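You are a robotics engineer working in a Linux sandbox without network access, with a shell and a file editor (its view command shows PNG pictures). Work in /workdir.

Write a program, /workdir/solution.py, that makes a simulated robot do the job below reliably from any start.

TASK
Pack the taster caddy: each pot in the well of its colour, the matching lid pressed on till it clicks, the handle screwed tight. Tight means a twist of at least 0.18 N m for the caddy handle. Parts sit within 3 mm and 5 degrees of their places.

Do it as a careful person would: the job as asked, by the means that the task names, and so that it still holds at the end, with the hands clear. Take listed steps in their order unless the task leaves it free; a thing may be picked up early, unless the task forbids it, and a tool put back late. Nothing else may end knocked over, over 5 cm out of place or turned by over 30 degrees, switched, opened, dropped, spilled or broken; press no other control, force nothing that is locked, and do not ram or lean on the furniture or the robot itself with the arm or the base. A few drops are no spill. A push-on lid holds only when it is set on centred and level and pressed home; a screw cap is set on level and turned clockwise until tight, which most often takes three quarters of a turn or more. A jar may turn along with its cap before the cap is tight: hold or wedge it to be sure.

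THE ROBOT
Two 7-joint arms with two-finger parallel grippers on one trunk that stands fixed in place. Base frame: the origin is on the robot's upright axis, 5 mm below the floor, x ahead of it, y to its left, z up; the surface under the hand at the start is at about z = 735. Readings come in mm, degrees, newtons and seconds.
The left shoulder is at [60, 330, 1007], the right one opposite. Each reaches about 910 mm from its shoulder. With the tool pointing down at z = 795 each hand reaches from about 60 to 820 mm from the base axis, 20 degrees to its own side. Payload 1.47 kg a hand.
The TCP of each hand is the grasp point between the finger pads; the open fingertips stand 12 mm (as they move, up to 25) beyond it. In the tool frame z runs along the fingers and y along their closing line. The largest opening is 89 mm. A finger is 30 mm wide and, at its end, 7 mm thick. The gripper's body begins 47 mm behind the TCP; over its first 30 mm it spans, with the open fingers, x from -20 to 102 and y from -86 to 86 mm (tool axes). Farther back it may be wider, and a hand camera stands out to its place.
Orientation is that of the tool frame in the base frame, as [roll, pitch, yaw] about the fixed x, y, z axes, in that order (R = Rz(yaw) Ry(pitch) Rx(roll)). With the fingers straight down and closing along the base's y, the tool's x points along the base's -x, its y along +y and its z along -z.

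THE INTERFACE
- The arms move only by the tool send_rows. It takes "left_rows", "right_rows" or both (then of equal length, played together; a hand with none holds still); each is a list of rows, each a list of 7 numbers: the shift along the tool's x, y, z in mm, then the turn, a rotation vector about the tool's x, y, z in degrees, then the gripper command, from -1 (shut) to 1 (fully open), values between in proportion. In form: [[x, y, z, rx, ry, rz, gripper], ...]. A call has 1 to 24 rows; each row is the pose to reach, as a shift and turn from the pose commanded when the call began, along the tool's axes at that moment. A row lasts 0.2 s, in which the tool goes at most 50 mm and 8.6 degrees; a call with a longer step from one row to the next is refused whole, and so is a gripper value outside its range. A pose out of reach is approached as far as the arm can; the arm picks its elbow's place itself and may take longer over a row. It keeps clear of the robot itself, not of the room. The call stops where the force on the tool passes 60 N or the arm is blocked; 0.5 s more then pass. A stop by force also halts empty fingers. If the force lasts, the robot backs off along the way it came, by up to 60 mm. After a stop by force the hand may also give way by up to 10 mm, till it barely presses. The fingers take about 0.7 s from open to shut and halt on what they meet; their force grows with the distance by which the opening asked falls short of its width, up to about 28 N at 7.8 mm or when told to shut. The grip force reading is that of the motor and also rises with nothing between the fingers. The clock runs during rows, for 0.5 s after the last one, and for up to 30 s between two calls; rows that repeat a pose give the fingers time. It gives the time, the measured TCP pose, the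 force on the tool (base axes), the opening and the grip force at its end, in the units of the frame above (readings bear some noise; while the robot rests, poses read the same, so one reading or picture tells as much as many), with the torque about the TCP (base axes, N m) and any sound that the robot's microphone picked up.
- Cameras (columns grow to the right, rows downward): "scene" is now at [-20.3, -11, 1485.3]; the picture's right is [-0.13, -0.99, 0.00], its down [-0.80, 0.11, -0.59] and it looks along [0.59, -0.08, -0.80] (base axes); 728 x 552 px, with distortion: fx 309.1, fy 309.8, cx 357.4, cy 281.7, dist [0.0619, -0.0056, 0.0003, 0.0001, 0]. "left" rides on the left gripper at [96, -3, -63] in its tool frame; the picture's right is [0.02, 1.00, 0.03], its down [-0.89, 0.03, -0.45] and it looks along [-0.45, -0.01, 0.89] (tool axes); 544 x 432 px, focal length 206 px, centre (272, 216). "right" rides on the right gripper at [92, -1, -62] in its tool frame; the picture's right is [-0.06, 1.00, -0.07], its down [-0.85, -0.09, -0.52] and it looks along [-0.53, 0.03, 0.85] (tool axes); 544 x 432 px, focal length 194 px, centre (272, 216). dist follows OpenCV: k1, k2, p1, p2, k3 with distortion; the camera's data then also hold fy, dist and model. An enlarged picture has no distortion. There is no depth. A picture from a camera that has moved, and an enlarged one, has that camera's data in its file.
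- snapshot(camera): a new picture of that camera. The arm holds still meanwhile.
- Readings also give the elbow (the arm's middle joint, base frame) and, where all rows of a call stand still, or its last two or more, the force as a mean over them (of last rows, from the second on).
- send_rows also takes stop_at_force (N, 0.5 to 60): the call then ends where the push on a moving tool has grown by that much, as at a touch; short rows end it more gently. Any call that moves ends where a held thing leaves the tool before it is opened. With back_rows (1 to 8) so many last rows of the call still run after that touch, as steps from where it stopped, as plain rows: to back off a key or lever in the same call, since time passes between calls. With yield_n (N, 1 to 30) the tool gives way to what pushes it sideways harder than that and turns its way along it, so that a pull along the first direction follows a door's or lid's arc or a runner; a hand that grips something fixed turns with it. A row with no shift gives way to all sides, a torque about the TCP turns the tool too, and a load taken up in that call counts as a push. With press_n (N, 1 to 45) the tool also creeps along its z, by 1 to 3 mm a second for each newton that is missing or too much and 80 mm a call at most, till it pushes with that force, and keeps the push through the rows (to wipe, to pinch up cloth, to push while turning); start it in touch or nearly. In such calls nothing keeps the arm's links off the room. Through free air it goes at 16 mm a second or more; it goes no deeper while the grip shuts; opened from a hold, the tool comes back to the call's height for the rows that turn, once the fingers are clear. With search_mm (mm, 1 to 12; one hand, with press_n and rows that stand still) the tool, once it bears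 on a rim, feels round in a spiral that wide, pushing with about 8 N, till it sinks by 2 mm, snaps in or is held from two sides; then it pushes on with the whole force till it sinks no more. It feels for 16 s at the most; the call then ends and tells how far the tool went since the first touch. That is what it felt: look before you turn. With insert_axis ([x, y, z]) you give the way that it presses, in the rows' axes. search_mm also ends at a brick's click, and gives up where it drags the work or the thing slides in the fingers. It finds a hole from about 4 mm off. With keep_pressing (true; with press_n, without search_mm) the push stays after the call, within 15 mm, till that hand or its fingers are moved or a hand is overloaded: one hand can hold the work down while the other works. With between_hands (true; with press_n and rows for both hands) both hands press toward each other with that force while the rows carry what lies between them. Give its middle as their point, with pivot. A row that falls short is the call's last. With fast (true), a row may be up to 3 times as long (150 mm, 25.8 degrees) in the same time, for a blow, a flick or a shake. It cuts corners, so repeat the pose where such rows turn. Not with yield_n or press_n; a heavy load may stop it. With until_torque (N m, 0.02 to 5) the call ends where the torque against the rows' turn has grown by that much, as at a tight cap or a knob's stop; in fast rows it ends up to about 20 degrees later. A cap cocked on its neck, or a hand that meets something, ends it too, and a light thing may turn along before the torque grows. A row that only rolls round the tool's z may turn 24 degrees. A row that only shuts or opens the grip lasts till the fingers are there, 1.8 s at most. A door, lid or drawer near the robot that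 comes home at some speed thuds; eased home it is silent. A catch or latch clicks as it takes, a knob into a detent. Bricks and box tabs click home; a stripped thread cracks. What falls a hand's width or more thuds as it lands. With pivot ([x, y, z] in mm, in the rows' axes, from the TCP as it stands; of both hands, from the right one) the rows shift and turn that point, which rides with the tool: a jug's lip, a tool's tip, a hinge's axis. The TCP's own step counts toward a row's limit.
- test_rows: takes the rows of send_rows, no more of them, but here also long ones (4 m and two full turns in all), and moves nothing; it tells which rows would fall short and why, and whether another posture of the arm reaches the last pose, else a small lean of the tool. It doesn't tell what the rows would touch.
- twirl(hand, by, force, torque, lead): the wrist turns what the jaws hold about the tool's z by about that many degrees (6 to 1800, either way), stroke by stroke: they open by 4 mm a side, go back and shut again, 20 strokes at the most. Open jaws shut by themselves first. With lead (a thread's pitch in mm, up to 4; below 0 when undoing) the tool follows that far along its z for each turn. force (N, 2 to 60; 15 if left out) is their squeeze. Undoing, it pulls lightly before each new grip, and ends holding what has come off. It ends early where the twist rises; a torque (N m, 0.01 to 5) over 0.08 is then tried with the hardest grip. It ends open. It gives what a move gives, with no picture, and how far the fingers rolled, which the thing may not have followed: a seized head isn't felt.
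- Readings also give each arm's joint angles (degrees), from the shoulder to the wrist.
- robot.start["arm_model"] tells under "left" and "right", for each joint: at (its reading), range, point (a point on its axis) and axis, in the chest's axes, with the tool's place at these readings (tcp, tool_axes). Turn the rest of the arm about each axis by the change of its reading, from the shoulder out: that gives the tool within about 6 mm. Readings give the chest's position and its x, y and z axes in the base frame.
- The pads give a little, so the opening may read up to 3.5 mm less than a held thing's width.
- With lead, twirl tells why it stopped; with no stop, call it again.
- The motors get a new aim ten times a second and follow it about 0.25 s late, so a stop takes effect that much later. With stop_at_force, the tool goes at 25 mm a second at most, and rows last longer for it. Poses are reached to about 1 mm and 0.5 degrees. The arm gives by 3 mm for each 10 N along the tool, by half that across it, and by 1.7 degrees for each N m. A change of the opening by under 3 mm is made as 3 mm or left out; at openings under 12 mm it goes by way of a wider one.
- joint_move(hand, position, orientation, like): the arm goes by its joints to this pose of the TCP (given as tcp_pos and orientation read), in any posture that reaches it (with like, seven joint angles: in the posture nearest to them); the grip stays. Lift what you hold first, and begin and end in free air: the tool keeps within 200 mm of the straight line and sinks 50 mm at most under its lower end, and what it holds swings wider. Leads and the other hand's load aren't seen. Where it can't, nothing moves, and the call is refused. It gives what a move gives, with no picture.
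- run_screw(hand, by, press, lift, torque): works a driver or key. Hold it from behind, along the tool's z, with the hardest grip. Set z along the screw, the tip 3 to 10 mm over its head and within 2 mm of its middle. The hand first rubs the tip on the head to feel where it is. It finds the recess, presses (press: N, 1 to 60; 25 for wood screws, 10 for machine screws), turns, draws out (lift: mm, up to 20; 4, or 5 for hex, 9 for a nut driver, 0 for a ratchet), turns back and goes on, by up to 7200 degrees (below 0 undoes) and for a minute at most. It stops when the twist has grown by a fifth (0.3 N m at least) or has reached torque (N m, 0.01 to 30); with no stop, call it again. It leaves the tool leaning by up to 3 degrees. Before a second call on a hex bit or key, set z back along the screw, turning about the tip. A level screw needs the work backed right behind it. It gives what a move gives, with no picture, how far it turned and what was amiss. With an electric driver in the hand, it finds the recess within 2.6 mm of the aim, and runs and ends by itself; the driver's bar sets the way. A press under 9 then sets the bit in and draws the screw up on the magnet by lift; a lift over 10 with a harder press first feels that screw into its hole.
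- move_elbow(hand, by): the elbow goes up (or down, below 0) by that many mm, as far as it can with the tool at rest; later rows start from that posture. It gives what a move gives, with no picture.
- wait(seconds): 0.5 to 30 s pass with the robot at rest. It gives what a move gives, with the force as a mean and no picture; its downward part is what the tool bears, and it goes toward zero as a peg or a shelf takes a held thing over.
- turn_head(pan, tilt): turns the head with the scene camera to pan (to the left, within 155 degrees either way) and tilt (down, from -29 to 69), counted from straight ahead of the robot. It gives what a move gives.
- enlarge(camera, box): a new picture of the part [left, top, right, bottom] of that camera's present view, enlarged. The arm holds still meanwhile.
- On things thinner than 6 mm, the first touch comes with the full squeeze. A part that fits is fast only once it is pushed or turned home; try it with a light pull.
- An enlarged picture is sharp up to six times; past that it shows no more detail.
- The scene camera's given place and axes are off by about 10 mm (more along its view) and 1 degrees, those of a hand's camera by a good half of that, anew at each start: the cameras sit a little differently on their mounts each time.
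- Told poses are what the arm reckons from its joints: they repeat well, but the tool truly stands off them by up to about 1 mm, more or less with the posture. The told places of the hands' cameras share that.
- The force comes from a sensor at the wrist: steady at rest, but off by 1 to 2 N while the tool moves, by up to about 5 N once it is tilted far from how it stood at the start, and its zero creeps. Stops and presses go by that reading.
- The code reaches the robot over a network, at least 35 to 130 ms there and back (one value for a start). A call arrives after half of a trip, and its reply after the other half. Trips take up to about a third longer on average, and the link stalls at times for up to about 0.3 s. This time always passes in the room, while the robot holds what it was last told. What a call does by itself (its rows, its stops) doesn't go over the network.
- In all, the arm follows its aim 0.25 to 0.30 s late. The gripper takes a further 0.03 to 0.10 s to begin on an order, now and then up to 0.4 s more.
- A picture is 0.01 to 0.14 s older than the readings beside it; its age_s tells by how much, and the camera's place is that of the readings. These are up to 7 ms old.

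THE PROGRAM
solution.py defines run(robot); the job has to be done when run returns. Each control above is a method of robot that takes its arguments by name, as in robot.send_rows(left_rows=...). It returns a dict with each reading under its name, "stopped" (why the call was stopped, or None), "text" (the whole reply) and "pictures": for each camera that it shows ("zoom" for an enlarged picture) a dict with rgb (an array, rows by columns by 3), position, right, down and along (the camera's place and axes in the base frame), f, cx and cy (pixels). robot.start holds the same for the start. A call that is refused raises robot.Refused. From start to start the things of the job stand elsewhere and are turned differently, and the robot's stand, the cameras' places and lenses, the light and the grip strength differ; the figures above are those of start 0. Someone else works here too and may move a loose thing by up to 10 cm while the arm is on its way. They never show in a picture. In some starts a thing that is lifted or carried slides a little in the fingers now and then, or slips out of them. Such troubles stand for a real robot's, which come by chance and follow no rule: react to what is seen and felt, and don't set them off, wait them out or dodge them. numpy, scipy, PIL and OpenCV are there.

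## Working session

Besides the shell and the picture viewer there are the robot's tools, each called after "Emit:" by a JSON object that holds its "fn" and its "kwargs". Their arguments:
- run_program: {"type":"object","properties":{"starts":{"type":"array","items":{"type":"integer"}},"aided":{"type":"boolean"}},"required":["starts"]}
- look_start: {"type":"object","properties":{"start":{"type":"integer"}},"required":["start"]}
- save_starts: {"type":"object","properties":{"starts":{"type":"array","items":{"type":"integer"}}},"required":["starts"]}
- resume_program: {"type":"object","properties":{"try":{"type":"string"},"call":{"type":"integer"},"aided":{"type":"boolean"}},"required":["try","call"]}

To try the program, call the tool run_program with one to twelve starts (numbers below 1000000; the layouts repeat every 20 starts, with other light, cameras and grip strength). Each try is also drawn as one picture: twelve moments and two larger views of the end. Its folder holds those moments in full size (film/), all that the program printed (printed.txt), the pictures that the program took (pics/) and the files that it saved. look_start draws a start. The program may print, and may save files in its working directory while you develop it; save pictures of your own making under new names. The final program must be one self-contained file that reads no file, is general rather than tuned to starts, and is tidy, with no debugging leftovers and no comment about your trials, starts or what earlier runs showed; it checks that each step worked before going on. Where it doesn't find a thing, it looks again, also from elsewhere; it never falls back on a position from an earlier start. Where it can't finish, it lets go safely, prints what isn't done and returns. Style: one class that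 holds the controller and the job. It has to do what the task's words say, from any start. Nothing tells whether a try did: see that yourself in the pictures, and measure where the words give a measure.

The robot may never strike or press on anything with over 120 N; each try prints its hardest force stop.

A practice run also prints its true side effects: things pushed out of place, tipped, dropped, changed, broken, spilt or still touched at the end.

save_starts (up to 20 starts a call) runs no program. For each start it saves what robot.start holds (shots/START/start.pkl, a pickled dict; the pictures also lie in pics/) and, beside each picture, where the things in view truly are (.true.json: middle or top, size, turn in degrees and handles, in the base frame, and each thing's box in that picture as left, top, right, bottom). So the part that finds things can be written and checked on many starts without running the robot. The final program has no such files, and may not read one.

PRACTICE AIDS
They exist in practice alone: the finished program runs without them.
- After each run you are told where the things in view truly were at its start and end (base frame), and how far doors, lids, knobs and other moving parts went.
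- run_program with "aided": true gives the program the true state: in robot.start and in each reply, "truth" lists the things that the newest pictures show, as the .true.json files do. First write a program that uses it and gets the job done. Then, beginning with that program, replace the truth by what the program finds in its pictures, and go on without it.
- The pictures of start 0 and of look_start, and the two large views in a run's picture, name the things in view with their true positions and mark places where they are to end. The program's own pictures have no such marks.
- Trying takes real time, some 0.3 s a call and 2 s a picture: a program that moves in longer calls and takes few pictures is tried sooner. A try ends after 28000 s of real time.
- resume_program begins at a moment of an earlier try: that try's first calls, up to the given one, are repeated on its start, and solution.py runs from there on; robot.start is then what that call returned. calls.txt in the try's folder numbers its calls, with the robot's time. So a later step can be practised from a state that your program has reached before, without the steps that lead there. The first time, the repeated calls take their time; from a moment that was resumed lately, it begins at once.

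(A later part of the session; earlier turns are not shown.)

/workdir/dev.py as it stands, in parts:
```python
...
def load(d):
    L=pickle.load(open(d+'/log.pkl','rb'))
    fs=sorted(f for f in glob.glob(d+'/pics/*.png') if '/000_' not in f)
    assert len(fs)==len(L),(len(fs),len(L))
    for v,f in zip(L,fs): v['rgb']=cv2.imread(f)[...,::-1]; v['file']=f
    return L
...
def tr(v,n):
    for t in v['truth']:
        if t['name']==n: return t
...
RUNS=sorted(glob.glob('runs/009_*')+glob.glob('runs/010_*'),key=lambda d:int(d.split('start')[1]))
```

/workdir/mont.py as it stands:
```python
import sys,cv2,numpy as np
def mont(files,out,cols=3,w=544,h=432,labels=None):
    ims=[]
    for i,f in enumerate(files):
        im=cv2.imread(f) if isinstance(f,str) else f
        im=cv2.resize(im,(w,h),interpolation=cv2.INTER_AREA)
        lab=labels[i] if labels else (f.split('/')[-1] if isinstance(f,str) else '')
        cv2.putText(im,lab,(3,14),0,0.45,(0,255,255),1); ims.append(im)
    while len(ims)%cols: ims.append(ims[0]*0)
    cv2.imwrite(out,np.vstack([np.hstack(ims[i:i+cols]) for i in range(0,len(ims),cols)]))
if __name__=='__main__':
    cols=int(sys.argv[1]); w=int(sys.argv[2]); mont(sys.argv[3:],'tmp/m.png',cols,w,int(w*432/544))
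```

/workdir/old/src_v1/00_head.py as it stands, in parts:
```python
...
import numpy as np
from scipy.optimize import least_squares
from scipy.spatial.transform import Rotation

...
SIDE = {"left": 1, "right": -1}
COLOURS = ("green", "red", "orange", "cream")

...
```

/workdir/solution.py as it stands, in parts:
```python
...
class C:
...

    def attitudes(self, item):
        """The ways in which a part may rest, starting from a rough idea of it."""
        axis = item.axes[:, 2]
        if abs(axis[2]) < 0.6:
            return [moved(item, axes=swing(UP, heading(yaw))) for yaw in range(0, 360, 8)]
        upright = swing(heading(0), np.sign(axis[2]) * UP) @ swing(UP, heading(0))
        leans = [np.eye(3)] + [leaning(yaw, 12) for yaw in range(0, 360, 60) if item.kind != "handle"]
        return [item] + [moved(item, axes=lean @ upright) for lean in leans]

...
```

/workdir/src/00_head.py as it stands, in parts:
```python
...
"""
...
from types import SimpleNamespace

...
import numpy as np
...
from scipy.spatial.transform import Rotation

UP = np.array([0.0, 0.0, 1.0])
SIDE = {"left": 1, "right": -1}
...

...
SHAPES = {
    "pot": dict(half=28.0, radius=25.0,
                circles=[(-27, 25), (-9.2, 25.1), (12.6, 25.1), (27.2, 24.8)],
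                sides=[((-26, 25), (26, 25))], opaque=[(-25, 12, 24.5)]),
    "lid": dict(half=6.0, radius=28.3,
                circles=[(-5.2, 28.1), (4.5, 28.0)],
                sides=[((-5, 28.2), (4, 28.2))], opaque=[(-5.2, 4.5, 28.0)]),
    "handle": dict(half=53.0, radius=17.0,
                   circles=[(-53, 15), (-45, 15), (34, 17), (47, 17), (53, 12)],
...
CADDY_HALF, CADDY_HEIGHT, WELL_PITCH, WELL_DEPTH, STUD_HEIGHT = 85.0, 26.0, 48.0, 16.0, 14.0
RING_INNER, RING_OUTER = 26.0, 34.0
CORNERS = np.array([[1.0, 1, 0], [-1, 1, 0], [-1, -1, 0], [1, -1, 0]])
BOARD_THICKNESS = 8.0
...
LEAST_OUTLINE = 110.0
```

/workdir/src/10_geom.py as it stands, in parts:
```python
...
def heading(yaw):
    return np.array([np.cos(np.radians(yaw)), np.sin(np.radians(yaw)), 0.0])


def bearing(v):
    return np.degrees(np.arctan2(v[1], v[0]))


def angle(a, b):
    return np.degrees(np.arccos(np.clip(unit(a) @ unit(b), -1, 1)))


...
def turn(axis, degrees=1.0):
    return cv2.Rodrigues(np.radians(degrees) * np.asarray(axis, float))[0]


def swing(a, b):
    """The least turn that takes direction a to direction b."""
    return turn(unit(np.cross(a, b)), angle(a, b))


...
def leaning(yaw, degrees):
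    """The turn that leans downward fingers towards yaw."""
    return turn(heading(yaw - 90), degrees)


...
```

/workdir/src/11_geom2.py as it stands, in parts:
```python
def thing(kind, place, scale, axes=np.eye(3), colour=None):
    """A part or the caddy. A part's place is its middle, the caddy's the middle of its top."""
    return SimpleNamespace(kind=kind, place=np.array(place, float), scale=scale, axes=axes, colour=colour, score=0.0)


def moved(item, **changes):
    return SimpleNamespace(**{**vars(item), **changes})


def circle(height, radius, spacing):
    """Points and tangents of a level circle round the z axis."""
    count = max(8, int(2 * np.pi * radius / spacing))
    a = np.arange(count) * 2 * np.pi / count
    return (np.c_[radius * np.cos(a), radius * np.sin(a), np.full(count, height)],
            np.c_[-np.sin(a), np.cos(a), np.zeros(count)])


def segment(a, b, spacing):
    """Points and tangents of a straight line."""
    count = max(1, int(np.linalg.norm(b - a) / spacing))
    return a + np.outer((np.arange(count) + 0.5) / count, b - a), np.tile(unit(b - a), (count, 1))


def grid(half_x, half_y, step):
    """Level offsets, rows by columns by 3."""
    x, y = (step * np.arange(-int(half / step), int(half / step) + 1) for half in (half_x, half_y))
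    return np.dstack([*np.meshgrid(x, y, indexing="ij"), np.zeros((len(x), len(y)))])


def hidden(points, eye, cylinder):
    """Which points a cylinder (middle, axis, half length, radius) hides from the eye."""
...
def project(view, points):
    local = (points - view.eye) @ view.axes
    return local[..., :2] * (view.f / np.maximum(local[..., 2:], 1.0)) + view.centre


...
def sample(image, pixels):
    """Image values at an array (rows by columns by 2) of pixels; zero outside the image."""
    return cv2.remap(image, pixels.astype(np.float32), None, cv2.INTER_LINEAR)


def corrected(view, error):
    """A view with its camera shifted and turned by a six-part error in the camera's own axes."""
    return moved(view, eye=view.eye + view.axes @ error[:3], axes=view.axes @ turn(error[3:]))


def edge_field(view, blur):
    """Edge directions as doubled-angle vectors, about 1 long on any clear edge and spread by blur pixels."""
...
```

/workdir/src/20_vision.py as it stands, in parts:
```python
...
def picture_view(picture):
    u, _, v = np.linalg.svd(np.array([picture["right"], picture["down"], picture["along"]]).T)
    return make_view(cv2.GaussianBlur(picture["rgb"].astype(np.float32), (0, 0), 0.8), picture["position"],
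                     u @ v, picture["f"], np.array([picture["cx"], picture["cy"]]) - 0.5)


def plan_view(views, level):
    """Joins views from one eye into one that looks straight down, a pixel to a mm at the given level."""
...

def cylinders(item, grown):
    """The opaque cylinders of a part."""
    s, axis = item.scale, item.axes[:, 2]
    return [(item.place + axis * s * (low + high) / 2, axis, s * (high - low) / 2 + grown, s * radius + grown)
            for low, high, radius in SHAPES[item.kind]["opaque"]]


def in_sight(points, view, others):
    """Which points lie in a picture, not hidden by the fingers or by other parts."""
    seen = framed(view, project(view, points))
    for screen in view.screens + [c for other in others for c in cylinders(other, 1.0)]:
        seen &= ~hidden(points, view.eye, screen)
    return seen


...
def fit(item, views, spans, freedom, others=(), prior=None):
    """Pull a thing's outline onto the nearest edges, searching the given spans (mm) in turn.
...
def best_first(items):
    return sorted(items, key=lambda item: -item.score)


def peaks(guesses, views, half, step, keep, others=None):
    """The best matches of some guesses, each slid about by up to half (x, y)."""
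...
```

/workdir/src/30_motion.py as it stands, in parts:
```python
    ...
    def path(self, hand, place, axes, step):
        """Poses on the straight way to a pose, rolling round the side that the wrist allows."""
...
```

View /workdir/tmp/m.png

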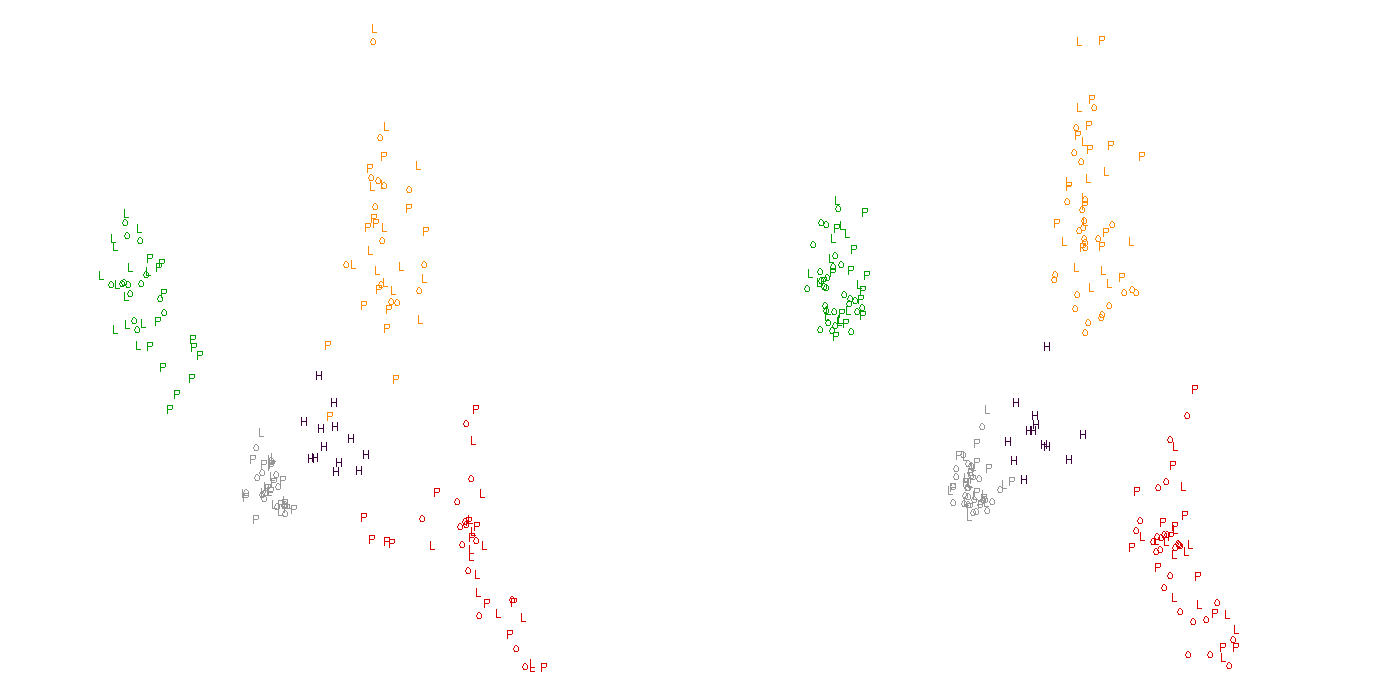

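```bash
cd /workdir
python3 - <<'E'
s=open('/workdir/src/00_head.py').read()
s=s.replace('COLOURS = ("green", "red", "orange", "cream")','COLOURS = {"green": (-0.5, 0.7), "red": (1.0, 0.05), "orange": (0.6, 0.85), "cream": (0.1, 0.2)}')
s=s.replace("from types import","from itertools import permutations\nfrom types import").replace("from scipy.optimize import least_squares\n","from scipy import ndimage\n")
s=s.replace("BOARD_THICKNESS = 8.0","BOARD_THICKNESS = 8.0\nLEAFLET_HALF, LEAFLET_HEIGHT, LEAFLET_LEAN = 210.0, 270.0, 20.0")
open('/workdir/src/00_head.py','w').write(s)
s=open('/workdir/src/20_vision.py').read()
s=s[:s.index("\n\ndef chroma")]
open('/workdir/src/20_vision.py','w').write(s)
E
cat > src/21_find.py <<'E'


def chroma(rgb):
    """Colour without brightness: the logarithms of red over green and of green over blue."""
    return -np.diff(np.log(rgb + 0.12 * rgb.max(-1, keepdims=True) + 1), axis=-1)


def chromas_at(item, local, view, others=()):
    """The chromas at those of a thing's points that are in sight."""
    points = item.place + item.scale * local @ item.axes.T
    return chroma(sample(view.rgb, project(view, points)[None])[0])[in_sight(points, view, others)]


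def read_rings(caddy, views):
    """Which corner of the caddy has which colour, and how these colours and wood look in the views."""
    def seen(local):
        return np.median(np.vstack([chromas_at(caddy, local, view) for view in views]), axis=0)

    ring = circle(0, (RING_INNER + RING_OUTER) / 2, 3)[0]
    rings = np.array([seen(ring + WELL_PITCH * corner) for corner in CORNERS])
    order = min(permutations(COLOURS), key=lambda names: np.linalg.norm(rings - [COLOURS[n] for n in names]))
    palette = dict(zip(order, rings), wood=seen(circle(0, 22, 3)[0]))
    palette["grey"] = palette["cream"] - 1.6 * np.array(COLOURS["cream"])
    return dict(zip(order, CORNERS)), palette


def likeness(item, views, palette, others=()):
    """For each colour, from 0 to 1, how much a lid's face, a pot's label or the handle's shaft shows it."""
    found = []
    for view in views:
        if item.kind == "lid":
            local = np.vstack([circle(5, radius, 4)[0] for radius in (7, 14, 21)])
        elif item.kind == "pot":
            front = bearing((view.eye - item.place) @ item.axes)
            local = np.array([25 * heading(front + a) + h * UP for a in range(-50, 51, 5) for h in (-6, 9)])
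        else:
            local = segment(-40 * UP, 45 * UP, 2)[0]
        found.append(chromas_at(item, local, view, others))
    gaps = np.linalg.norm(np.vstack(found)[:, None] - list(palette.values()), axis=2)
    shares = dict(zip(palette, np.bincount(gaps.argmin(1), minlength=len(palette)) / max(len(gaps), 8)))
    if item.kind == "handle":
        return {None: min((shares["wood"] + shares["cream"]) / 0.7, 1)}
    return {name: min(shares[name] / (0.7 if item.kind == "lid" or name == "cream" else 0.35), 1) for name in COLOURS}


def find_caddy(views, level):
    """The likeliest caddy on a table of about that level."""
    guesses = [thing("caddy", (560, 0, level + CADDY_HEIGHT), scale, turn(UP, yaw))
               for scale in (0.88, 0.94, 1.0, 1.06, 1.12) for yaw in range(0, 90, 6)]
    return best_first([fit(guess, views, (8, 5, 3, 2), (30, 30, 0, 0, 0, 20, 10))
                       for guess in peaks(guesses, views, (290, 460), 7, 12)])[0]


def find_leaflet(plan, level, caddy):
    """The foot of the leaflet that stands behind the caddy: the long line past which all is brighter."""
    red = np.log(cv2.GaussianBlur(plan.rgb[..., 0], (0, 0), 1.5) + 10)
    found = []
    for yaw in np.arange(-40, 41, 1.5):
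        points = [*caddy.place[:2], level] + (grid(170, 480, 3) + [270, 0, 0]) @ turn(UP, yaw).T
        tone = sample(red, project(plan, points))
        step = cv2.blur((tone[3:] - tone[:-3]).clip(-0.15, 0.15), (int(2 * LEAFLET_HALF / 3), 1))
        step -= np.linspace(0, 0.1, len(step))[:, None]
        i, j = np.unravel_index(step.argmax(), step.shape)
        found.append(moved(thing("leaflet", points[i + 2, j], 1, turn(UP, yaw)), score=step[i, j]))
    return best_first(found)[0]


def resting(kind, spot, level, scale, yaw=None, colour=None):
    """A part that stands at a spot or, given a yaw, lies there."""
    height = SHAPES[kind]["half" if yaw is None else "radius"]
    axes = np.eye(3) if yaw is None else swing(UP, heading(yaw))
    return thing(kind, [*spot[:2], level + scale * height], scale, axes, colour)


def candidates(kind, plan, level, scale, lying):
    """Places in a plan view where a part of this kind may stand or lie."""
    found = []
    for spot in grid(200, 600, 200).reshape(-1, 3) + [570, 0, 0]:
        guesses = [resting(kind, spot, level + 5, scale, yaw) for yaw in (range(0, 360, 8) if lying else [None])]
        found += peaks(guesses, [plan], (150, 104), 4, 3)
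    return [fit(guess, [plan], (4, 2.5, 1.5), (3, 3, 8, 8, 8, 0) if lying else (8, 8, 2, 6, 6, 0))
            for guess in best_first(found)[:30]]
E
cat > t_parts.py <<'E'
from dev import *
sc=pickle.load(open('tmp/scene.pkl','rb')); ims=[]
for d in RUNS:
    L=load(d); e,cad=sc[d]; tiles=[corrected(picture_view(v),e) for v in L if v['tag']=='tile']; lv=cad.place[2]-26*cad.scale; plan=plan_view(tiles,lv); t0=time.time()
    wells,pal=read_rings(cad,[plan]); lf=find_leaflet(plan,lv,cad); t=tr(L[0],'caddy leaflet')
    print(d,'leaflet',round(lf.score,3),(t['centre']-lf.place)@lf.axes,round(bearing(lf.axes[:,0])-t['yaw']-90),round(time.time()-t0,1),end=' ')
    s=''
    for k in SHAPES:
        C=candidates(k,plan,lv,cad.scale,k=='handle')
        C=[c for c in C if ((c.place-lf.place)@lf.axes)[0]<0 or lf.score<.03]
        R=[moved(c,colour=n,edge=c.score,score=c.score*l) for c in C for n,l in likeness(c,[plan],pal).items()]
        for n in (COLOURS if k!='handle' else [None]):
            T=np.array(tr(L[0],{'pot':f'{n} cracker pot','lid':f'{n} pot lid','handle':'caddy handle'}[k])['centre'])
            r=best_first([c for c in R if c.colour==n]); ok=[c for c in r if np.linalg.norm(c.place-T)<20]; no=[c for c in r if np.linalg.norm(c.place-T)>=20]
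            s+=f" {k[0]}{(n or '')[:1]} {ok[0].score if ok else 0:.2f}/{no[0].score:.2f}"+(f"({np.linalg.norm((ok[0].place-T)[:2]):.0f})" if ok else '')+('' if ok and ok[0].score>no[0].score+.08 else f"!!{np.round(no[0].place-cad.place)[:2]}")
    print(round(time.time()-t0,1)); print('   ',s)
E
python3 t_parts.py
```

```text
Traceback (most recent call last):
  File "/workdir/t_parts.py", line 6, in <module>
    print(d,'leaflet',round(lf.score,3),(t['centre']-lf.place)@lf.axes,round(bearing(lf.axes[:,0])-t['yaw']-90),round(time.time()-t0,1),end=' ')
                                         ~^^^^^^^^^^
TypeError: 'NoneType' object is not subscriptable
```

```bash
cd /workdir && sed -i "s/t=tr(L\[0\],'caddy leaflet')/t=next((tr(v,'caddy leaflet') for v in L if tr(v,'caddy leaflet')),dict(centre=cad.place,yaw=-90))/" t_parts.py && python3 t_parts.py
```

```text
runs/010_start0 leaflet 0.132 [ 94.85  -1.06 132.75] -1 0.1 3.5
     pg 0.50/0.37(2) pr 0.54/0.34(3) po 0.63/0.38(4) pc 0.57/0.31(3) lg 0.82/0.00(1) lr 0.85/0.08(4) lo 0.81/0.09(3) lc 0.78/0.56(2) h 0.26/0.26(4)!![ 29. -38.]
runs/010_start1 leaflet 0.108 [ 92.58  -1.86 132.69] 1 0.1 3.7
     pg 0.61/0.21(1) pr 0.67/0.35(1) po 0.65/0.40(4) pc 0.60/0.43(4) lg 0.64/0.06(6) lr 0.88/0.08(5) lo 0.84/0.12(0) lc 0.44/0.58(2)!![-53. 255.] h 0.42/0.31(7)
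runs/010_start2 leaflet 0.128 [ 90.89  -0.24 132.73] 0 0.1 3.7
     pg 0.55/0.36(4) pr 0.68/0.41(2) po 0.15/0.43(5)!![-52. -53.] pc 0.53/0.41(1) lg 0.87/0.02(1) lr 0.81/0.00(1) lo 0.86/0.03(4) lc 0.77/0.59(2) h 0.38/0.30(6)!![  2. -41.]
runs/010_start3 leaflet 0.113 [ 90.47  -1.   132.14] -2 0.1 3.9
     pg 0.60/0.37(5) pr 0.58/0.36(3) po 0.56/0.42(4) pc 0.62/0.30(4) lg 0.72/0.10(4) lr 0.84/0.09(1) lo 0.82/0.01(2) lc 0.72/0.49(3) h 0.53/0.28(3)
runs/010_start4 leaflet 0.123 [ 92.33   3.99 133.08] 1 0.1 3.9
     pg 0.67/0.36(1) pr 0.57/0.37(3) po 0.61/0.41(1) pc 0.46/0.38(3)!![ -89. -189.] lg 0.88/0.15(3) lr 0.87/0.11(3) lo 0.87/0.09(1) lc 0.79/0.55(1) h 0.59/0.32(2)
runs/010_start5 leaflet 0.129 [ 89.73   0.43 133.14] 1 0.1 4.0
     pg 0.56/0.42(1) pr 0.51/0.38(3) po 0.65/0.42(4) pc 0.48/0.38(5) lg 0.87/0.00(4) lr 0.85/0.13(2) lo 0.84/0.14(1) lc 0.78/0.63(0) h 0.58/0.31(3)
runs/010_start6 leaflet 0.095 [-288.     99.     26.92] -6 0.1 3.8
     pg 0.55/0.42(5) pr 0.48/0.41(3)!![-105.  157.] po 0.70/0.33(1) pc 0.57/0.39(1) lg 0.86/0.04(5) lr 0.75/0.23(2) lo 0.87/0.00(3) lc 0.78/0.60(2) h 0.59/0.32(2)
runs/009_start7 leaflet 0.114 [ 93.12  -0.02 133.29] 0 0.1 3.8
     pg 0.57/0.34(4) pr 0.61/0.35(2) po 0.60/0.36(4) pc 0.53/0.39(4) lg 0.81/0.00(2) lr 0.81/0.00(3) lo 0.83/0.14(1) lc 0.71/0.49(2) h 0.49/0.23(3)
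runs/010_start8 leaflet 0.128 [ 93.05  -1.29 133.14] 1 0.1 3.7
     pg 0.71/0.45(2) pr 0.63/0.43(6) po 0.62/0.37(5) pc 0.62/0.38(0) lg 0.88/0.10(4) lr 0.88/0.01(4) lo 0.89/0.04(4) lc 0.73/0.61(1) h 0.56/0.30(1)
runs/010_start9 leaflet 0.111 [ 94.27  -0.59 132.25] -1 0.1 3.8
     pg 0.53/0.40(3) pr 0.71/0.37(3) po 0.67/0.37(1) pc 0.58/0.25(1) lg 0.84/0.00(1) lr 0.84/0.01(1) lo 0.87/0.16(1) lc 0.78/0.60(2) h 0.52/0.31(0)
runs/010_start12 leaflet 0.13 [ 91.57  -3.39 132.82] 0 0.1 3.7
     pg 0.39/0.35(4)!![ 33. -37.] pr 0.52/0.32(6) po 0.60/0.35(4) pc 0.45/0.36(2) lg 0.59/0.03(3) lr 0.86/0.11(4) lo 0.83/0.10(4) lc 0.79/0.35(3) h 0.47/0.27(3)
runs/010_start15 leaflet 0.122 [ 93.56  -1.01 132.82] 0 0.1 4.0
     pg 0.62/0.36(2) pr 0.63/0.35(2) po 0.56/0.42(3) pc 0.39/0.33(3)!![ -39. -349.] lg 0.86/0.00(5) lr 0.83/0.05(2) lo 0.87/0.17(5) lc 0.72/0.45(1) h 0.57/0.32(3)
runs/010_start17 leaflet 0.126 [ 90.59   0.85 132.8 ] 0 0.1 3.6
     pg 0.63/0.42(2) pr 0.59/0.35(2) po 0.65/0.45(0) pc 0.53/0.32(2) lg 0.84/0.00(1) lr 0.81/0.17(3) lo 0.84/0.14(4) lc 0.76/0.61(0) h 0.62/0.30(5)
runs/009_start19 leaflet 0.042 [179.45 361.49 132.  ] -2 0.1 3.8
     pg 0.55/0.36(2) pr 0.58/0.35(2) po 0.00/0.37(2)!![-70.  40.] pc 0.38/0.46(1)!![-205. -175.] lg 0.82/0.00(1) lr 0.79/0.08(2) lo 0.83/0.06(3) lc 0.73/0.47(2) h 0.52/0.24(2)
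```

```bash
cd /workdir && cat >> src/21_find.py <<'E'


def attitudes(item, spread):
    """Ways in which a part may rest, from a rough idea of it; it may lean by up to spread degrees."""
    axis = item.axes[:, 2]
    if abs(axis[2]) < 0.6:
        yaws = np.arange(-2, 3) * 6 if spread < 20 else np.arange(0, 180, 8)
        return [moved(item, axes=swing(UP, heading(bearing(axis) + yaw + end) + rise * UP))
                for yaw in yaws for end in (0, 180) for rise in (-0.07, 0.1)]
    upright = np.diag([1.0, np.sign(axis[2]), np.sign(axis[2])])
    leans = [leaning(yaw, lean) for lean in range(12, spread + 1, 12) for yaw in range(0, 360, 720 // lean)]
    return [item] + [moved(item, axes=lean @ upright) for lean in [np.eye(3)] + leans]


def pin_down(item, views, half, others=(), spread=12, rise=4.0):
    """The best fit of a part within half mm (level) and about rise mm (up or down) of a rough idea of it."""
    guesses = [moved(guess, place=guess.place + up * UP) for guess in attitudes(item, spread)
               for up in (np.arange(-rise, rise + 1, 8) if len(views) > 1 else [0])]
    fits = []
    for guess in peaks(guesses, views, (half, half), 3.0, 6, others):
        shift = 1 / np.hypot(guess.axes[2] / rise, 1 / 30)
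        fits.append(fit(guess, views, (4, 2.5, 1.5, 1.0, 1.0), (*shift, 15, 15, 0), others))
    return best_first(fits)[0]
E
python3 - <<'E'
s=open('/workdir/src/21_find.py').read()
a=s.index("    return [fit(guess, [plan], (4, 2.5, 1.5)"); b=s.index("def attitudes")
s=s[:a]+'''    kept = []
    for guess in best_first(found):
        if all(np.linalg.norm(guess.place - other.place) > 15 for other in kept):
            kept.append(guess)
    return kept


'''+s[b:]
s=s.replace("(150, 104), 4, 3)","(104, 104), 4, 6)").replace("grid(200, 600, 200).reshape(-1, 3) + [570, 0, 0]","(grid(400, 600, 200)[1:] + [480, 0, 0]).reshape(-1, 3)")
open('/workdir/src/21_find.py','w').write(s)
s=open('/workdir/t_parts.py').read()
s=s.replace("or lf.score<.03]","or lf.score<.06]\n        C=[c for c in C if np.abs((c.place-cad.place)@cad.axes)[:2].max()>90*cad.scale]\n        C=[moved(pin_down(c,[plan],12,rise=1.),rank=i) for i,c in enumerate(C[:20 if k!='handle' else 12])]")
s=s.replace(":.0f})\" if ok",":.0f},#{ok[0].rank})\" if ok").replace("print(d,'leaflet',round(lf.score,3),(t['centre']-lf.place)@lf.axes,round(bearing(lf.axes[:,0])-t['yaw']-90),round(time.time()-t0,1),end=' ')","print(d[14:],end=' ')").replace("print(round(time.time()-t0,1)); print('   ',s)","print(round(time.time()-t0,1),s)")
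open('/workdir/t_parts.py','w').write(s)
E
python3 t_parts.py
```

```text
0 6.6  pg 0.51/0.37(2,#11) pr 0.54/0.00(3,#0) po 0.63/0.33(4,#1) pc 0.56/0.45(4,#2) lg 0.82/0.10(2,#2) lr 0.84/0.17(4,#1) lo 0.81/0.07(4,#0) lc 0.78/0.58(2,#3) h 0.42/0.24(3,#3)
1 6.7  pg 0.60/0.02(2,#3) pr 0.67/0.13(1,#8) po 0.65/0.42(4,#0) pc 0.59/0.29(4,#1) lg 0.76/0.05(2,#2) lr 0.88/0.08(6,#1) lo 0.83/0.01(2,#0) lc 0.44/0.57(3,#11)!![-53. 254.] h 0.57/0.31(2,#1)
2 6.7  pg 0.55/0.45(5,#9) pr 0.67/0.47(3,#0) po 0.00/0.34(2,#7)!![ -31. -190.] pc 0.52/0.44(2,#2)!![-181. -308.] lg 0.87/0.00(1,#1) lr 0.87/0.05(1,#2) lo 0.87/0.03(4,#0) lc 0.77/0.59(3,#3) h 0.42/0.25(2,#2)
3 6.7  pg 0.60/0.00(5,#1) pr 0.58/0.46(3,#2) po 0.56/0.47(3,#3) pc 0.62/0.43(4,#0) lg 0.82/0.12(3,#2) lr 0.84/0.12(1,#1) lo 0.82/0.07(3,#0) lc 0.72/0.55(4,#4) h 0.52/0.30(2,#0)
4 6.2  pg 0.67/0.00(1,#0) pr 0.57/0.31(3,#2) po 0.61/0.40(1,#1) pc 0.46/0.38(5,#3)!![-179. -109.] lg 0.88/0.00(3,#2) lr 0.87/0.11(4,#1) lo 0.87/0.08(2,#0) lc 0.78/0.55(1,#4) h 0.47/0.33(3,#0)
5 6.8  pg 0.56/0.44(2,#1) pr 0.51/0.22(2,#3) po 0.65/0.37(4,#0) pc 0.48/0.31(5,#2) lg 0.87/0.02(3,#1) lr 0.88/0.06(1,#2) lo 0.84/0.07(1,#0) lc 0.78/0.63(1,#4) h 0.58/0.28(2,#0)
6 6.4  pg 0.55/0.37(5,#11) pr 0.48/0.45(5,#2)!![-103.  160.] po 0.70/0.33(1,#0) pc 0.57/0.39(2,#1) lg 0.86/0.04(5,#1) lr 0.85/0.20(2,#2) lo 0.87/0.00(3,#0) lc 0.77/0.59(3,#4) h 0.59/0.37(2,#0)
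7 6.9  pg 0.57/0.07(4,#10) pr 0.61/0.00(3,#1) po 0.60/0.33(4,#0) pc 0.53/0.26(5,#4) lg 0.81/0.05(3,#2) lr 0.80/0.12(3,#1) lo 0.83/0.13(2,#0) lc 0.70/0.63(4,#4)!![-311.  201.] h 0.53/0.25(1,#1)
8 6.8  pg 0.71/0.48(3,#0) pr 0.63/0.36(5,#1) po 0.62/0.14(4,#2) pc 0.62/0.40(1,#3) lg 0.88/0.00(4,#1) lr 0.88/0.01(4,#2) lo 0.89/0.05(5,#0) lc 0.72/0.60(0,#3) h 0.56/0.30(1,#0)
9 6.5  pg 0.53/0.49(3,#6)!![-138. -154.] pr 0.70/0.00(3,#7) po 0.66/0.40(2,#0) pc 0.57/0.32(2,#2) lg 0.84/0.05(1,#2) lr 0.84/0.00(1,#1) lo 0.87/0.05(2,#0) lc 0.78/0.59(3,#3) h 0.51/0.33(3,#0)
12 6.6  pg 0.38/0.23(5,#16) pr 0.52/0.33(5,#0) po 0.60/0.40(4,#1) pc 0.46/0.39(2,#10)!![-188.  126.] lg 0.59/0.06(3,#3) lr 0.86/0.15(4,#0) lo 0.83/0.07(4,#1) lc 0.79/0.50(4,#2) h 0.56/0.29(1,#0)
15 7.0  pg 0.61/0.00(4,#0) pr 0.63/0.44(2,#2) po 0.56/0.40(2,#1) pc 0.58/0.28(3,#7) lg 0.86/0.08(5,#0) lr 0.83/0.10(3,#2) lo 0.87/0.12(5,#1) lc 0.72/0.51(1,#4) h 0.45/0.31(5,#0)
17 6.5  pg 0.62/0.46(4,#9) pr 0.59/0.02(3,#15) po 0.65/0.19(1,#12) pc 0.53/0.25(2,#4) lg 0.84/0.05(1,#1) lr 0.81/0.16(3,#2) lo 0.83/0.00(4,#0) lc 0.76/0.61(1,#3) h 0.61/0.28(6,#0)
19 7.0  pg 0.55/0.34(3,#0) pr 0.58/0.00(2,#1) po 0.45/0.32(0,#2) pc 0.45/0.44(1,#6)!![-206. -175.] lg 0.82/0.05(1,#0) lr 0.79/0.05(2,#2) lo 0.83/0.15(4,#1) lc 0.72/0.59(1,#4) h 0.37/0.23(3,#0)
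```

```bash
cd /workdir && cat > tmp/v.py <<'E'
import sys; sys.path.insert(0,'.')
from dev import *
sc=pickle.load(open('tmp/scene.pkl','rb')); ims=[];labs=[]
for d,n in (('runs/010_start2','orange cracker pot'),('runs/010_start12','green cracker pot'),('runs/010_start1','cream pot lid'),('runs/010_start17','red cracker pot')):
    L=load(d); e,cad=sc[d]; tiles=[corrected(picture_view(v),e) for v in L if v['tag']=='tile']; lv=cad.place[2]-26*cad.scale; plan=plan_view(tiles,lv)
    wells,pal=read_rings(cad,[plan])
    f=pin_down(thing(n[-3:],tr(L[0],n)['centre'],cad.scale),[plan],12,rise=1.); print(f.score,likeness(f,[plan],pal),angle(f.axes[:,2],UP))
    u=project(plan,f.place).astype(int); sl=np.s_[u[1]+70:u[1]-70:-1,u[0]+70:u[0]-70:-1]
    ims+= [cv2.resize(np.uint8(plan.rgb[...,::-1][sl]),(380,380)),cv2.resize(np.dstack([np.uint8(np.linalg.norm(edge_field(plan,0),axis=2)[sl]*255)]*3),(380,380))]; labs+=[n,'']
mont(ims,'tmp/m.png',4,330,330,labs)
E
python3 tmp/v.py
```

```text
0.572642267966757 {'green': np.float64(0.0), 'red': np.float64(0.0), 'orange': np.float64(0.0), 'cream': np.float64(0.5102040816326531)} 9.299619214164643
0.3974666916561448 {'green': 1, 'red': np.float64(0.0), 'orange': np.float64(0.0), 'cream': np.float64(0.44217687074829937)} 0.28185773956125665
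0.451491567823622 {'green': np.float64(0.0), 'red': np.float64(0.0), 'orange': np.float64(0.0), 'cream': 1} 1.1659770520692534
0.5847493181324969 {'green': np.float64(0.0), 'red': 1, 'orange': np.float64(0.0), 'cream': np.float64(0.10204081632653061)} 0.37162442312858135
```

View /workdir/tmp/m.png

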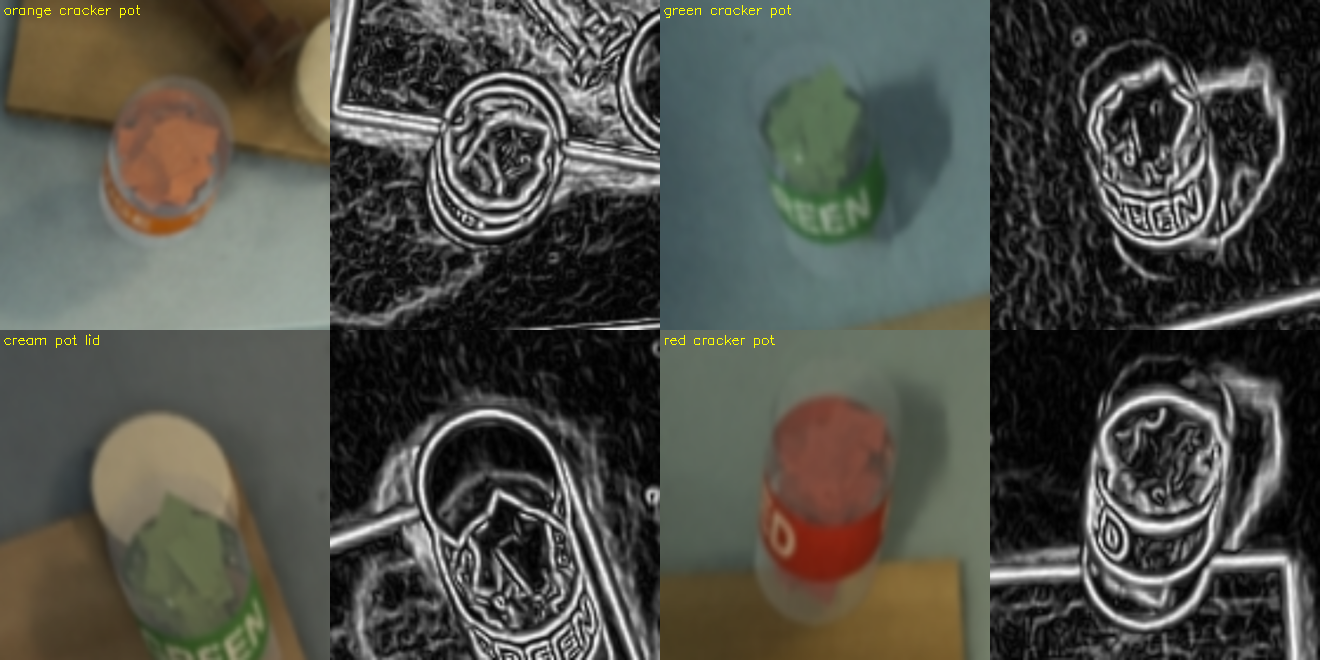

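```bash
cd /workdir && python3 - <<'E'
s=open('/workdir/src/21_find.py').read()
a=s.index("def likeness"); b=s.index("def find_caddy")
s=s[:a]+'''def likeness(item, views, palette, others=()):
    """From 0 to 1, how much a part shows its colour: on a lid's face, on a pot's label and its
    paler crackers, or on the handle's shaft."""
    shades = list(palette.items())
    if item.kind == "pot":
        shades = [(name, tint) for name, tint in shades if name != "wood"]
        shades += [(name, (tint + palette["grey"]) / 2) for name, tint in shades]
    found = []
    for view in views:
        if item.kind == "lid":
            local = np.vstack([circle(5, radius, 4)[0] for radius in (7, 14, 21)])
        elif item.kind == "pot":
            front = bearing((view.eye - item.place) @ item.axes)
            label = [25 * heading(front + a) + h * UP for a in range(-50, 51, 5) for h in (-6, 9)]
            local = np.vstack([label, circle(12, 10, 3)[0]])
        else:
            local = segment(-40 * UP, 45 * UP, 2)[0]
        found.append(chromas_at(item, local, view, others))
    nearest = np.linalg.norm(np.vstack(found)[:, None] - [tint for _, tint in shades], axis=2).argmin(1)
    wanted = ("wood", "cream") if item.kind == "handle" else (item.colour,)
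    return min(sum(shades[k][0] in wanted for k in nearest) / max(0.65 * len(nearest), 8), 1.0)


def rated(item, views, palette, others=()):
    """A fitted part with a rating of about 1 where its shape and colour are as they should be."""
    return moved(item, rating=item.score / SHAPES[item.kind]["score"] * likeness(item, views, palette, others))


'''+s[b:]
a=s.index("def candidates"); b=s.index("def attitudes")
s=s[:a]+s[b:]+'''

def core(item):
    """Points along the middle of a part."""
    reach = max(SHAPES[item.kind]["half"] - SHAPES[item.kind]["radius"], 0) * item.scale
    return item.place + np.outer([-reach, 0, reach], item.axes[:, 2])


def distance_to(item, points):
    """How far points are from a part or the caddy; below 0 inside it."""
    local = (points - item.place) @ item.axes / item.scale
    if item.kind == "caddy":
        sides = [np.abs(local + CADDY_HEIGHT * UP) - [CADDY_HALF, CADDY_HALF, CADDY_HEIGHT]]
        solids = [(0, STUD_HEIGHT, STUD_RADIUS)]
    else:
        sides, solids = [], SHAPES[item.kind]["solid"]
    sides += [np.stack([np.hypot(local[..., 0], local[..., 1]) - radius,
                        np.maximum(low - local[..., 2], local[..., 2] - high)], -1) for low, high, radius in solids]
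    return item.scale * np.min([np.linalg.norm(d.clip(0), axis=-1) + d.max(-1).clip(None, 0) for d in sides], axis=0)


def find_parts(wanted, known, view, spots, palette, allowed):
    """Search a view round some spots for the wanted parts, each given as it might rest."""
    found = []
    for kind, lying in sorted({(part.kind, is_lying(part)) for part in wanted}):
        alike = [part for part in wanted if (part.kind, is_lying(part)) == (kind, lying)]
        rough = []
        for spot in spots:
            guesses = [moved(alike[0], place=np.r_[spot[:2], alike[0].place[2]], axes=turn(UP, yaw) @ alike[0].axes)
                       for yaw in (range(0, 360, 9) if lying else [0])]
            rough += [guess for guess in peaks(guesses, [view], (104, 104), 4, 10) if allowed(guess.place)]
        for part in alike:
            tinted = [moved(guess, colour=part.colour) for guess in rough]
            kept = []
            for guess in sorted(tinted, key=lambda g: -g.score * (0.5 + likeness(g, [view], palette))):
                if len(kept) < 7 and all(np.linalg.norm(guess.place - other.place) > 16 for other in kept):
                    kept.append(guess)
            found += [rated(pin_down(guess, [view], 16, known, rise=1.0), [view], palette, known) for guess in kept]
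    taken = []
    for item in sorted(found, key=lambda item: -item.rating):
        clash = any(min(distance_to(other, core(item)).min(), distance_to(item, core(other)).min()) < 4
                    for other in [*known, *taken])
        if item.rating > LEAST_RATING and not clash and name_of(item) not in map(name_of, taken):
            taken.append(item)
    return taken
'''
open('/workdir/src/21_find.py','w').write(s)
s=open('/workdir/src/11_geom2.py').read()
s=s.replace("def circle(",'''def name_of(item):
    return f"{item.colour} {item.kind}" if item.colour else item.kind


def is_lying(item):
    return bool(abs(item.axes[2, 2]) < 0.6)


def circle(''')
open('/workdir/src/11_geom2.py','w').write(s)
s=open('/workdir/src/00_head.py').read()
s=s.replace("dict(half=28.0, radius=25.0,","dict(half=28.0, radius=25.0, score=0.58, solid=[(-28, 28, 25)],")
s=s.replace("dict(half=6.0, radius=28.3,","dict(half=6.0, radius=28.3, score=0.8, solid=[(-6, 6, 28.3)],")
s=s.replace("dict(half=53.0, radius=17.0,","dict(half=53.0, radius=17.0, score=0.54, solid=[(-53, -44, 15), (-44, 28, 10), (28, 53, 17)],")
s=s.replace("LEAST_OUTLINE = 110.0","LEAST_OUTLINE, LEAST_RATING = 110.0, 0.5")
open('/workdir/src/00_head.py','w').write(s)
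E
cat > t_parts.py <<'E'
from dev import *
sc=pickle.load(open('tmp/scene.pkl','rb')); ims=[]
def tn(c): return {'pot':f'{c.colour} cracker pot','lid':f'{c.colour} pot lid','handle':'caddy handle'}[c.kind]
for d in RUNS:
    L=load(d); e,cad=sc[d]; tiles=[corrected(picture_view(v),e) for v in L if v['tag']=='tile']; lv=cad.place[2]-26*cad.scale; plan=plan_view(tiles,lv); t0=time.time()
    wells,pal=read_rings(cad,[plan]); lf=find_leaflet(plan,lv,cad)
    W=[resting(k,(0,0),lv+6,cad.scale,None,c) for k in ('pot','lid') for c in COLOURS]+[resting('handle',(0,0),lv+6,cad.scale,0)]
    spots=(grid(400, 600, 200)[1:] + [480, 0, 0]).reshape(-1, 3)
    al=lambda p:(((p-lf.place)@lf.axes)[0]<0 or lf.score<.06) and distance_to(cad,np.r_[p[:2],lv])>5
    F=find_parts(W,[],plan,spots,pal,al); t1=time.time()-t0
    G=find_parts(W,F,plan,spots,pal,al)
    print(d[14:],round(t1),len(F),' '.join(f"{c.kind[0]}{(c.colour or '')[:1]} {c.rating:.2f}({np.linalg.norm((c.place-tr(L[0],tn(c))['centre'])[:2]):.0f})" for c in F[-4:]),'max err',round(max(np.linalg.norm((c.place-tr(L[0],tn(c))['centre'])[:2]) for c in F)),'| false:',' '.join(f"{c.kind[0]}{(c.colour or '')[:1]} {c.rating:.2f}[{min(np.linalg.norm(c.place-f.place) for f in F):.0f}]" for c in G))
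E
python3 t_parts.py
```

```text
Traceback (most recent call last):
  File "/workdir/t_parts.py", line 10, in <module>
    F=find_parts(W,[],plan,spots,pal,al); t1=time.time()-t0
  File "built", line 485, in find_parts
  File "/workdir/t_parts.py", line 9, in <lambda>
    al=lambda p:(((p-lf.place)@lf.axes)[0]<0 or lf.score<.06) and distance_to(cad,np.r_[p[:2],lv])>5
                                                                  ~~~~~~~~~~~^^^^^^^^^^^^^^^^^^^^^
  File "built", line 468, in distance_to
NameError: name 'STUD_RADIUS' is not defined
```

```bash
cd /workdir && sed -i 's/^CADDY_HALF, CADDY_HEIGHT, WELL_PITCH, WELL_DEPTH, STUD_HEIGHT = .*/CADDY_HALF, CADDY_HEIGHT, WELL_PITCH, WELL_DEPTH = 85.0, 26.0, 48.0, 16.0\nSTUD_HEIGHT, STUD_RADIUS = 14.0, 4.0/' src/00_head.py && python3 t_parts.py
```

```text
0 7 9 lc 0.98(2) pr 0.93(2) pg 0.87(1) h 0.77(3) max err 4 | false: lc 0.74[39] po 0.56[165] h 0.55[142]
1 7 9 h 1.04(1) pc 1.03(4) lg 0.95(2) lc 0.71(158) max err 158 | false: lc 0.92[73] po 0.69[203] h 0.68[50] pc 0.60[90]
2 7 9 lc 0.96(3) pg 0.94(6) pc 0.91(1) h 0.77(1) max err 6 | false: lc 0.94[40] po 0.58[362] pc 0.58[52]
3 7 9 pr 1.00(2) h 0.97(2) po 0.96(2) lc 0.90(3) max err 4 | false: lc 0.93[42] h 0.58[92]
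4 8 9 pr 0.99(3) lc 0.98(1) h 0.87(5) pc 0.79(4) max err 5 | false: lc 0.78[42] po 0.65[248] h 0.55[191]
5 7 9 lc 0.97(0) pg 0.97(1) pr 0.89(1) pc 0.82(4) max err 4 | false: lc 0.87[42] po 0.65[102] h 0.52[58]
6 7 9 pc 0.99(1) lc 0.97(3) pg 0.95(4) pr 0.82(6) max err 6 | false: lc 0.83[43] po 0.64[43] pr 0.58[159]
7 7 9 h 0.98(3) pg 0.98(3) pc 0.91(4) lc 0.88(3) max err 4 | false: lc 0.79[252] po 0.55[231]
8 8 9 po 1.07(4) pc 1.07(1) h 1.02(1) lc 0.91(1) max err 5 | false: lc 0.86[43] pc 0.63[122] h 0.52[73]
9 8 9 pc 0.99(1) lc 0.98(3) h 0.93(4) pg 0.91(2) max err 4 | false: lc 0.88[45] h 0.64[44] po 0.61[230]
12 7 9 pr 0.89(4) pc 0.80(3) lg 0.73(3) pg 0.66(6) max err 6 | false: po 0.73[37] lc 0.70[35] pc 0.66[97] pg 0.61[235] h 0.59[72]
15 8 9 h 1.02(2) pc 1.00(2) po 0.96(2) lc 0.90(1) max err 5 | false: po 0.65[38] lc 0.54[40] h 0.54[108] pc 0.53[130]
17 8 9 lr 1.02(3) pr 1.01(1) lc 0.95(0) pc 0.91(3) max err 7 | false: lc 0.93[45] h 0.58[69]
19 8 9 lc 0.91(2) h 0.80(4) po 0.79(2) pc 0.77(1) max err 4 | false: lc 0.74[152] pc 0.54[41]
```

```bash
cd /workdir && python3 - <<'E'
s=open('/workdir/src/21_find.py').read()
a=s.index("def rated"); b=s.index("def find_caddy")
s=s[:a]+'''def plainness(lid, views, others):
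    """From 0 to 1, how free of edges a lid's face is."""
    points = lid.place + lid.scale * LID_FACE @ lid.axes.T
    strength = np.concatenate([np.linalg.norm(sample(edge_field(view, 0), project(view, points)[None])[0], axis=1)
                               [in_sight(points, view, others)] for view in views])
    return min((strength < 0.4).sum() / max(0.8 * len(strength), 8), 1.0)


def rated(item, views, palette, others=()):
    """A fitted part with a rating of about 1 where its shape and colour are as they should be."""
    looks = likeness(item, views, palette, others) * (plainness(item, views, others) if item.kind == "lid" else 1)
    return moved(item, rating=looks * item.score / SHAPES[item.kind]["score"])


'''+s[b:]
s=s.replace("local = np.vstack([circle(5, radius, 4)[0] for radius in (7, 14, 21)])","local = LID_FACE")
s=s.replace("def chroma(rgb)","LID_FACE = np.vstack([circle(5, radius, 4)[0] for radius in (7, 14, 21)])\n\n\ndef chroma(rgb)")
s=s.replace('''        clash = any(min(distance_to(other, core(item)).min(), distance_to(item, core(other)).min()) < 4
                    for other in [*known, *taken])
''','''        clash = any(distance_to(b, core(a)).min() < 4 or hidden(a.place[None], view.eye, cylinders(b, 0, "solid")[0])[0]
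                    for other in [*known, *taken] for a, b in permutations((item, other)))
''')
open('/workdir/src/21_find.py','w').write(s)
s=open('/workdir/src/20_vision.py').read()
s=s.replace('''def cylinders(item, grown):
    """The opaque cylinders of a part."""''','''def cylinders(item, grown, which="opaque"):
    """The opaque or the solid cylinders of a part."""''').replace('SHAPES[item.kind]["opaque"]]','SHAPES[item.kind][which]]')
open('/workdir/src/20_vision.py','w').write(s)
E
python3 t_parts.py
```

```text
0 8 9 lc 0.98(2) pr 0.93(2) pg 0.87(1) h 0.77(3) max err 4 | false: po 0.56[165] h 0.55[142]
1 8 8 pg 1.05(1) h 1.04(1) pc 1.03(4) lg 0.95(2) max err 5 | false: po 0.69[203] pc 0.60[90] h 0.58[133]
2 8 9 lc 0.96(3) pg 0.94(6) pc 0.91(1) h 0.77(1) max err 6 | false: po 0.58[362] pc 0.58[52]
3 8 9 pr 1.00(2) h 0.97(2) po 0.96(2) lc 0.90(3) max err 4 | false: h 0.58[92] lc 0.52[119]
4 8 9 pr 0.99(3) lc 0.98(1) h 0.87(5) pc 0.79(4) max err 5 | false: po 0.65[248] h 0.55[191]
5 8 9 lc 0.97(0) pg 0.97(1) pr 0.89(1) pc 0.82(4) max err 4 | false: po 0.65[102] h 0.52[58]
6 8 9 pc 0.99(1) lc 0.97(3) pg 0.95(4) pr 0.82(6) max err 6 | false: po 0.62[174] pr 0.58[159] h 0.57[60]
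7 8 9 h 0.98(3) pg 0.98(3) pc 0.91(4) lc 0.88(3) max err 4 | false: lc 0.65[252] po 0.55[231]
8 7 9 po 1.07(4) pc 1.07(1) h 1.02(1) lc 0.91(1) max err 5 | false: pc 0.63[122] h 0.52[73]
9 8 9 pc 0.99(1) lc 0.98(3) h 0.93(4) pg 0.91(2) max err 4 | false: h 0.64[44] po 0.61[230]
12 7 9 pr 0.89(4) pc 0.80(3) lg 0.73(3) pg 0.66(6) max err 6 | false: po 0.67[144] pc 0.66[97] pg 0.61[235] h 0.59[72]
15 7 9 h 1.02(2) pc 1.00(2) po 0.96(2) lc 0.90(1) max err 5 | false: po 0.57[151] h 0.54[108] pc 0.53[130]
17 7 9 pr 1.01(1) lc 0.95(0) pc 0.91(3) lo 0.91(3) max err 7 | false: h 0.58[69]
19 8 9 lc 0.91(2) h 0.80(4) po 0.79(2) pc 0.77(1) max err 4 | false: lc 0.65[152] pc 0.54[124]
```

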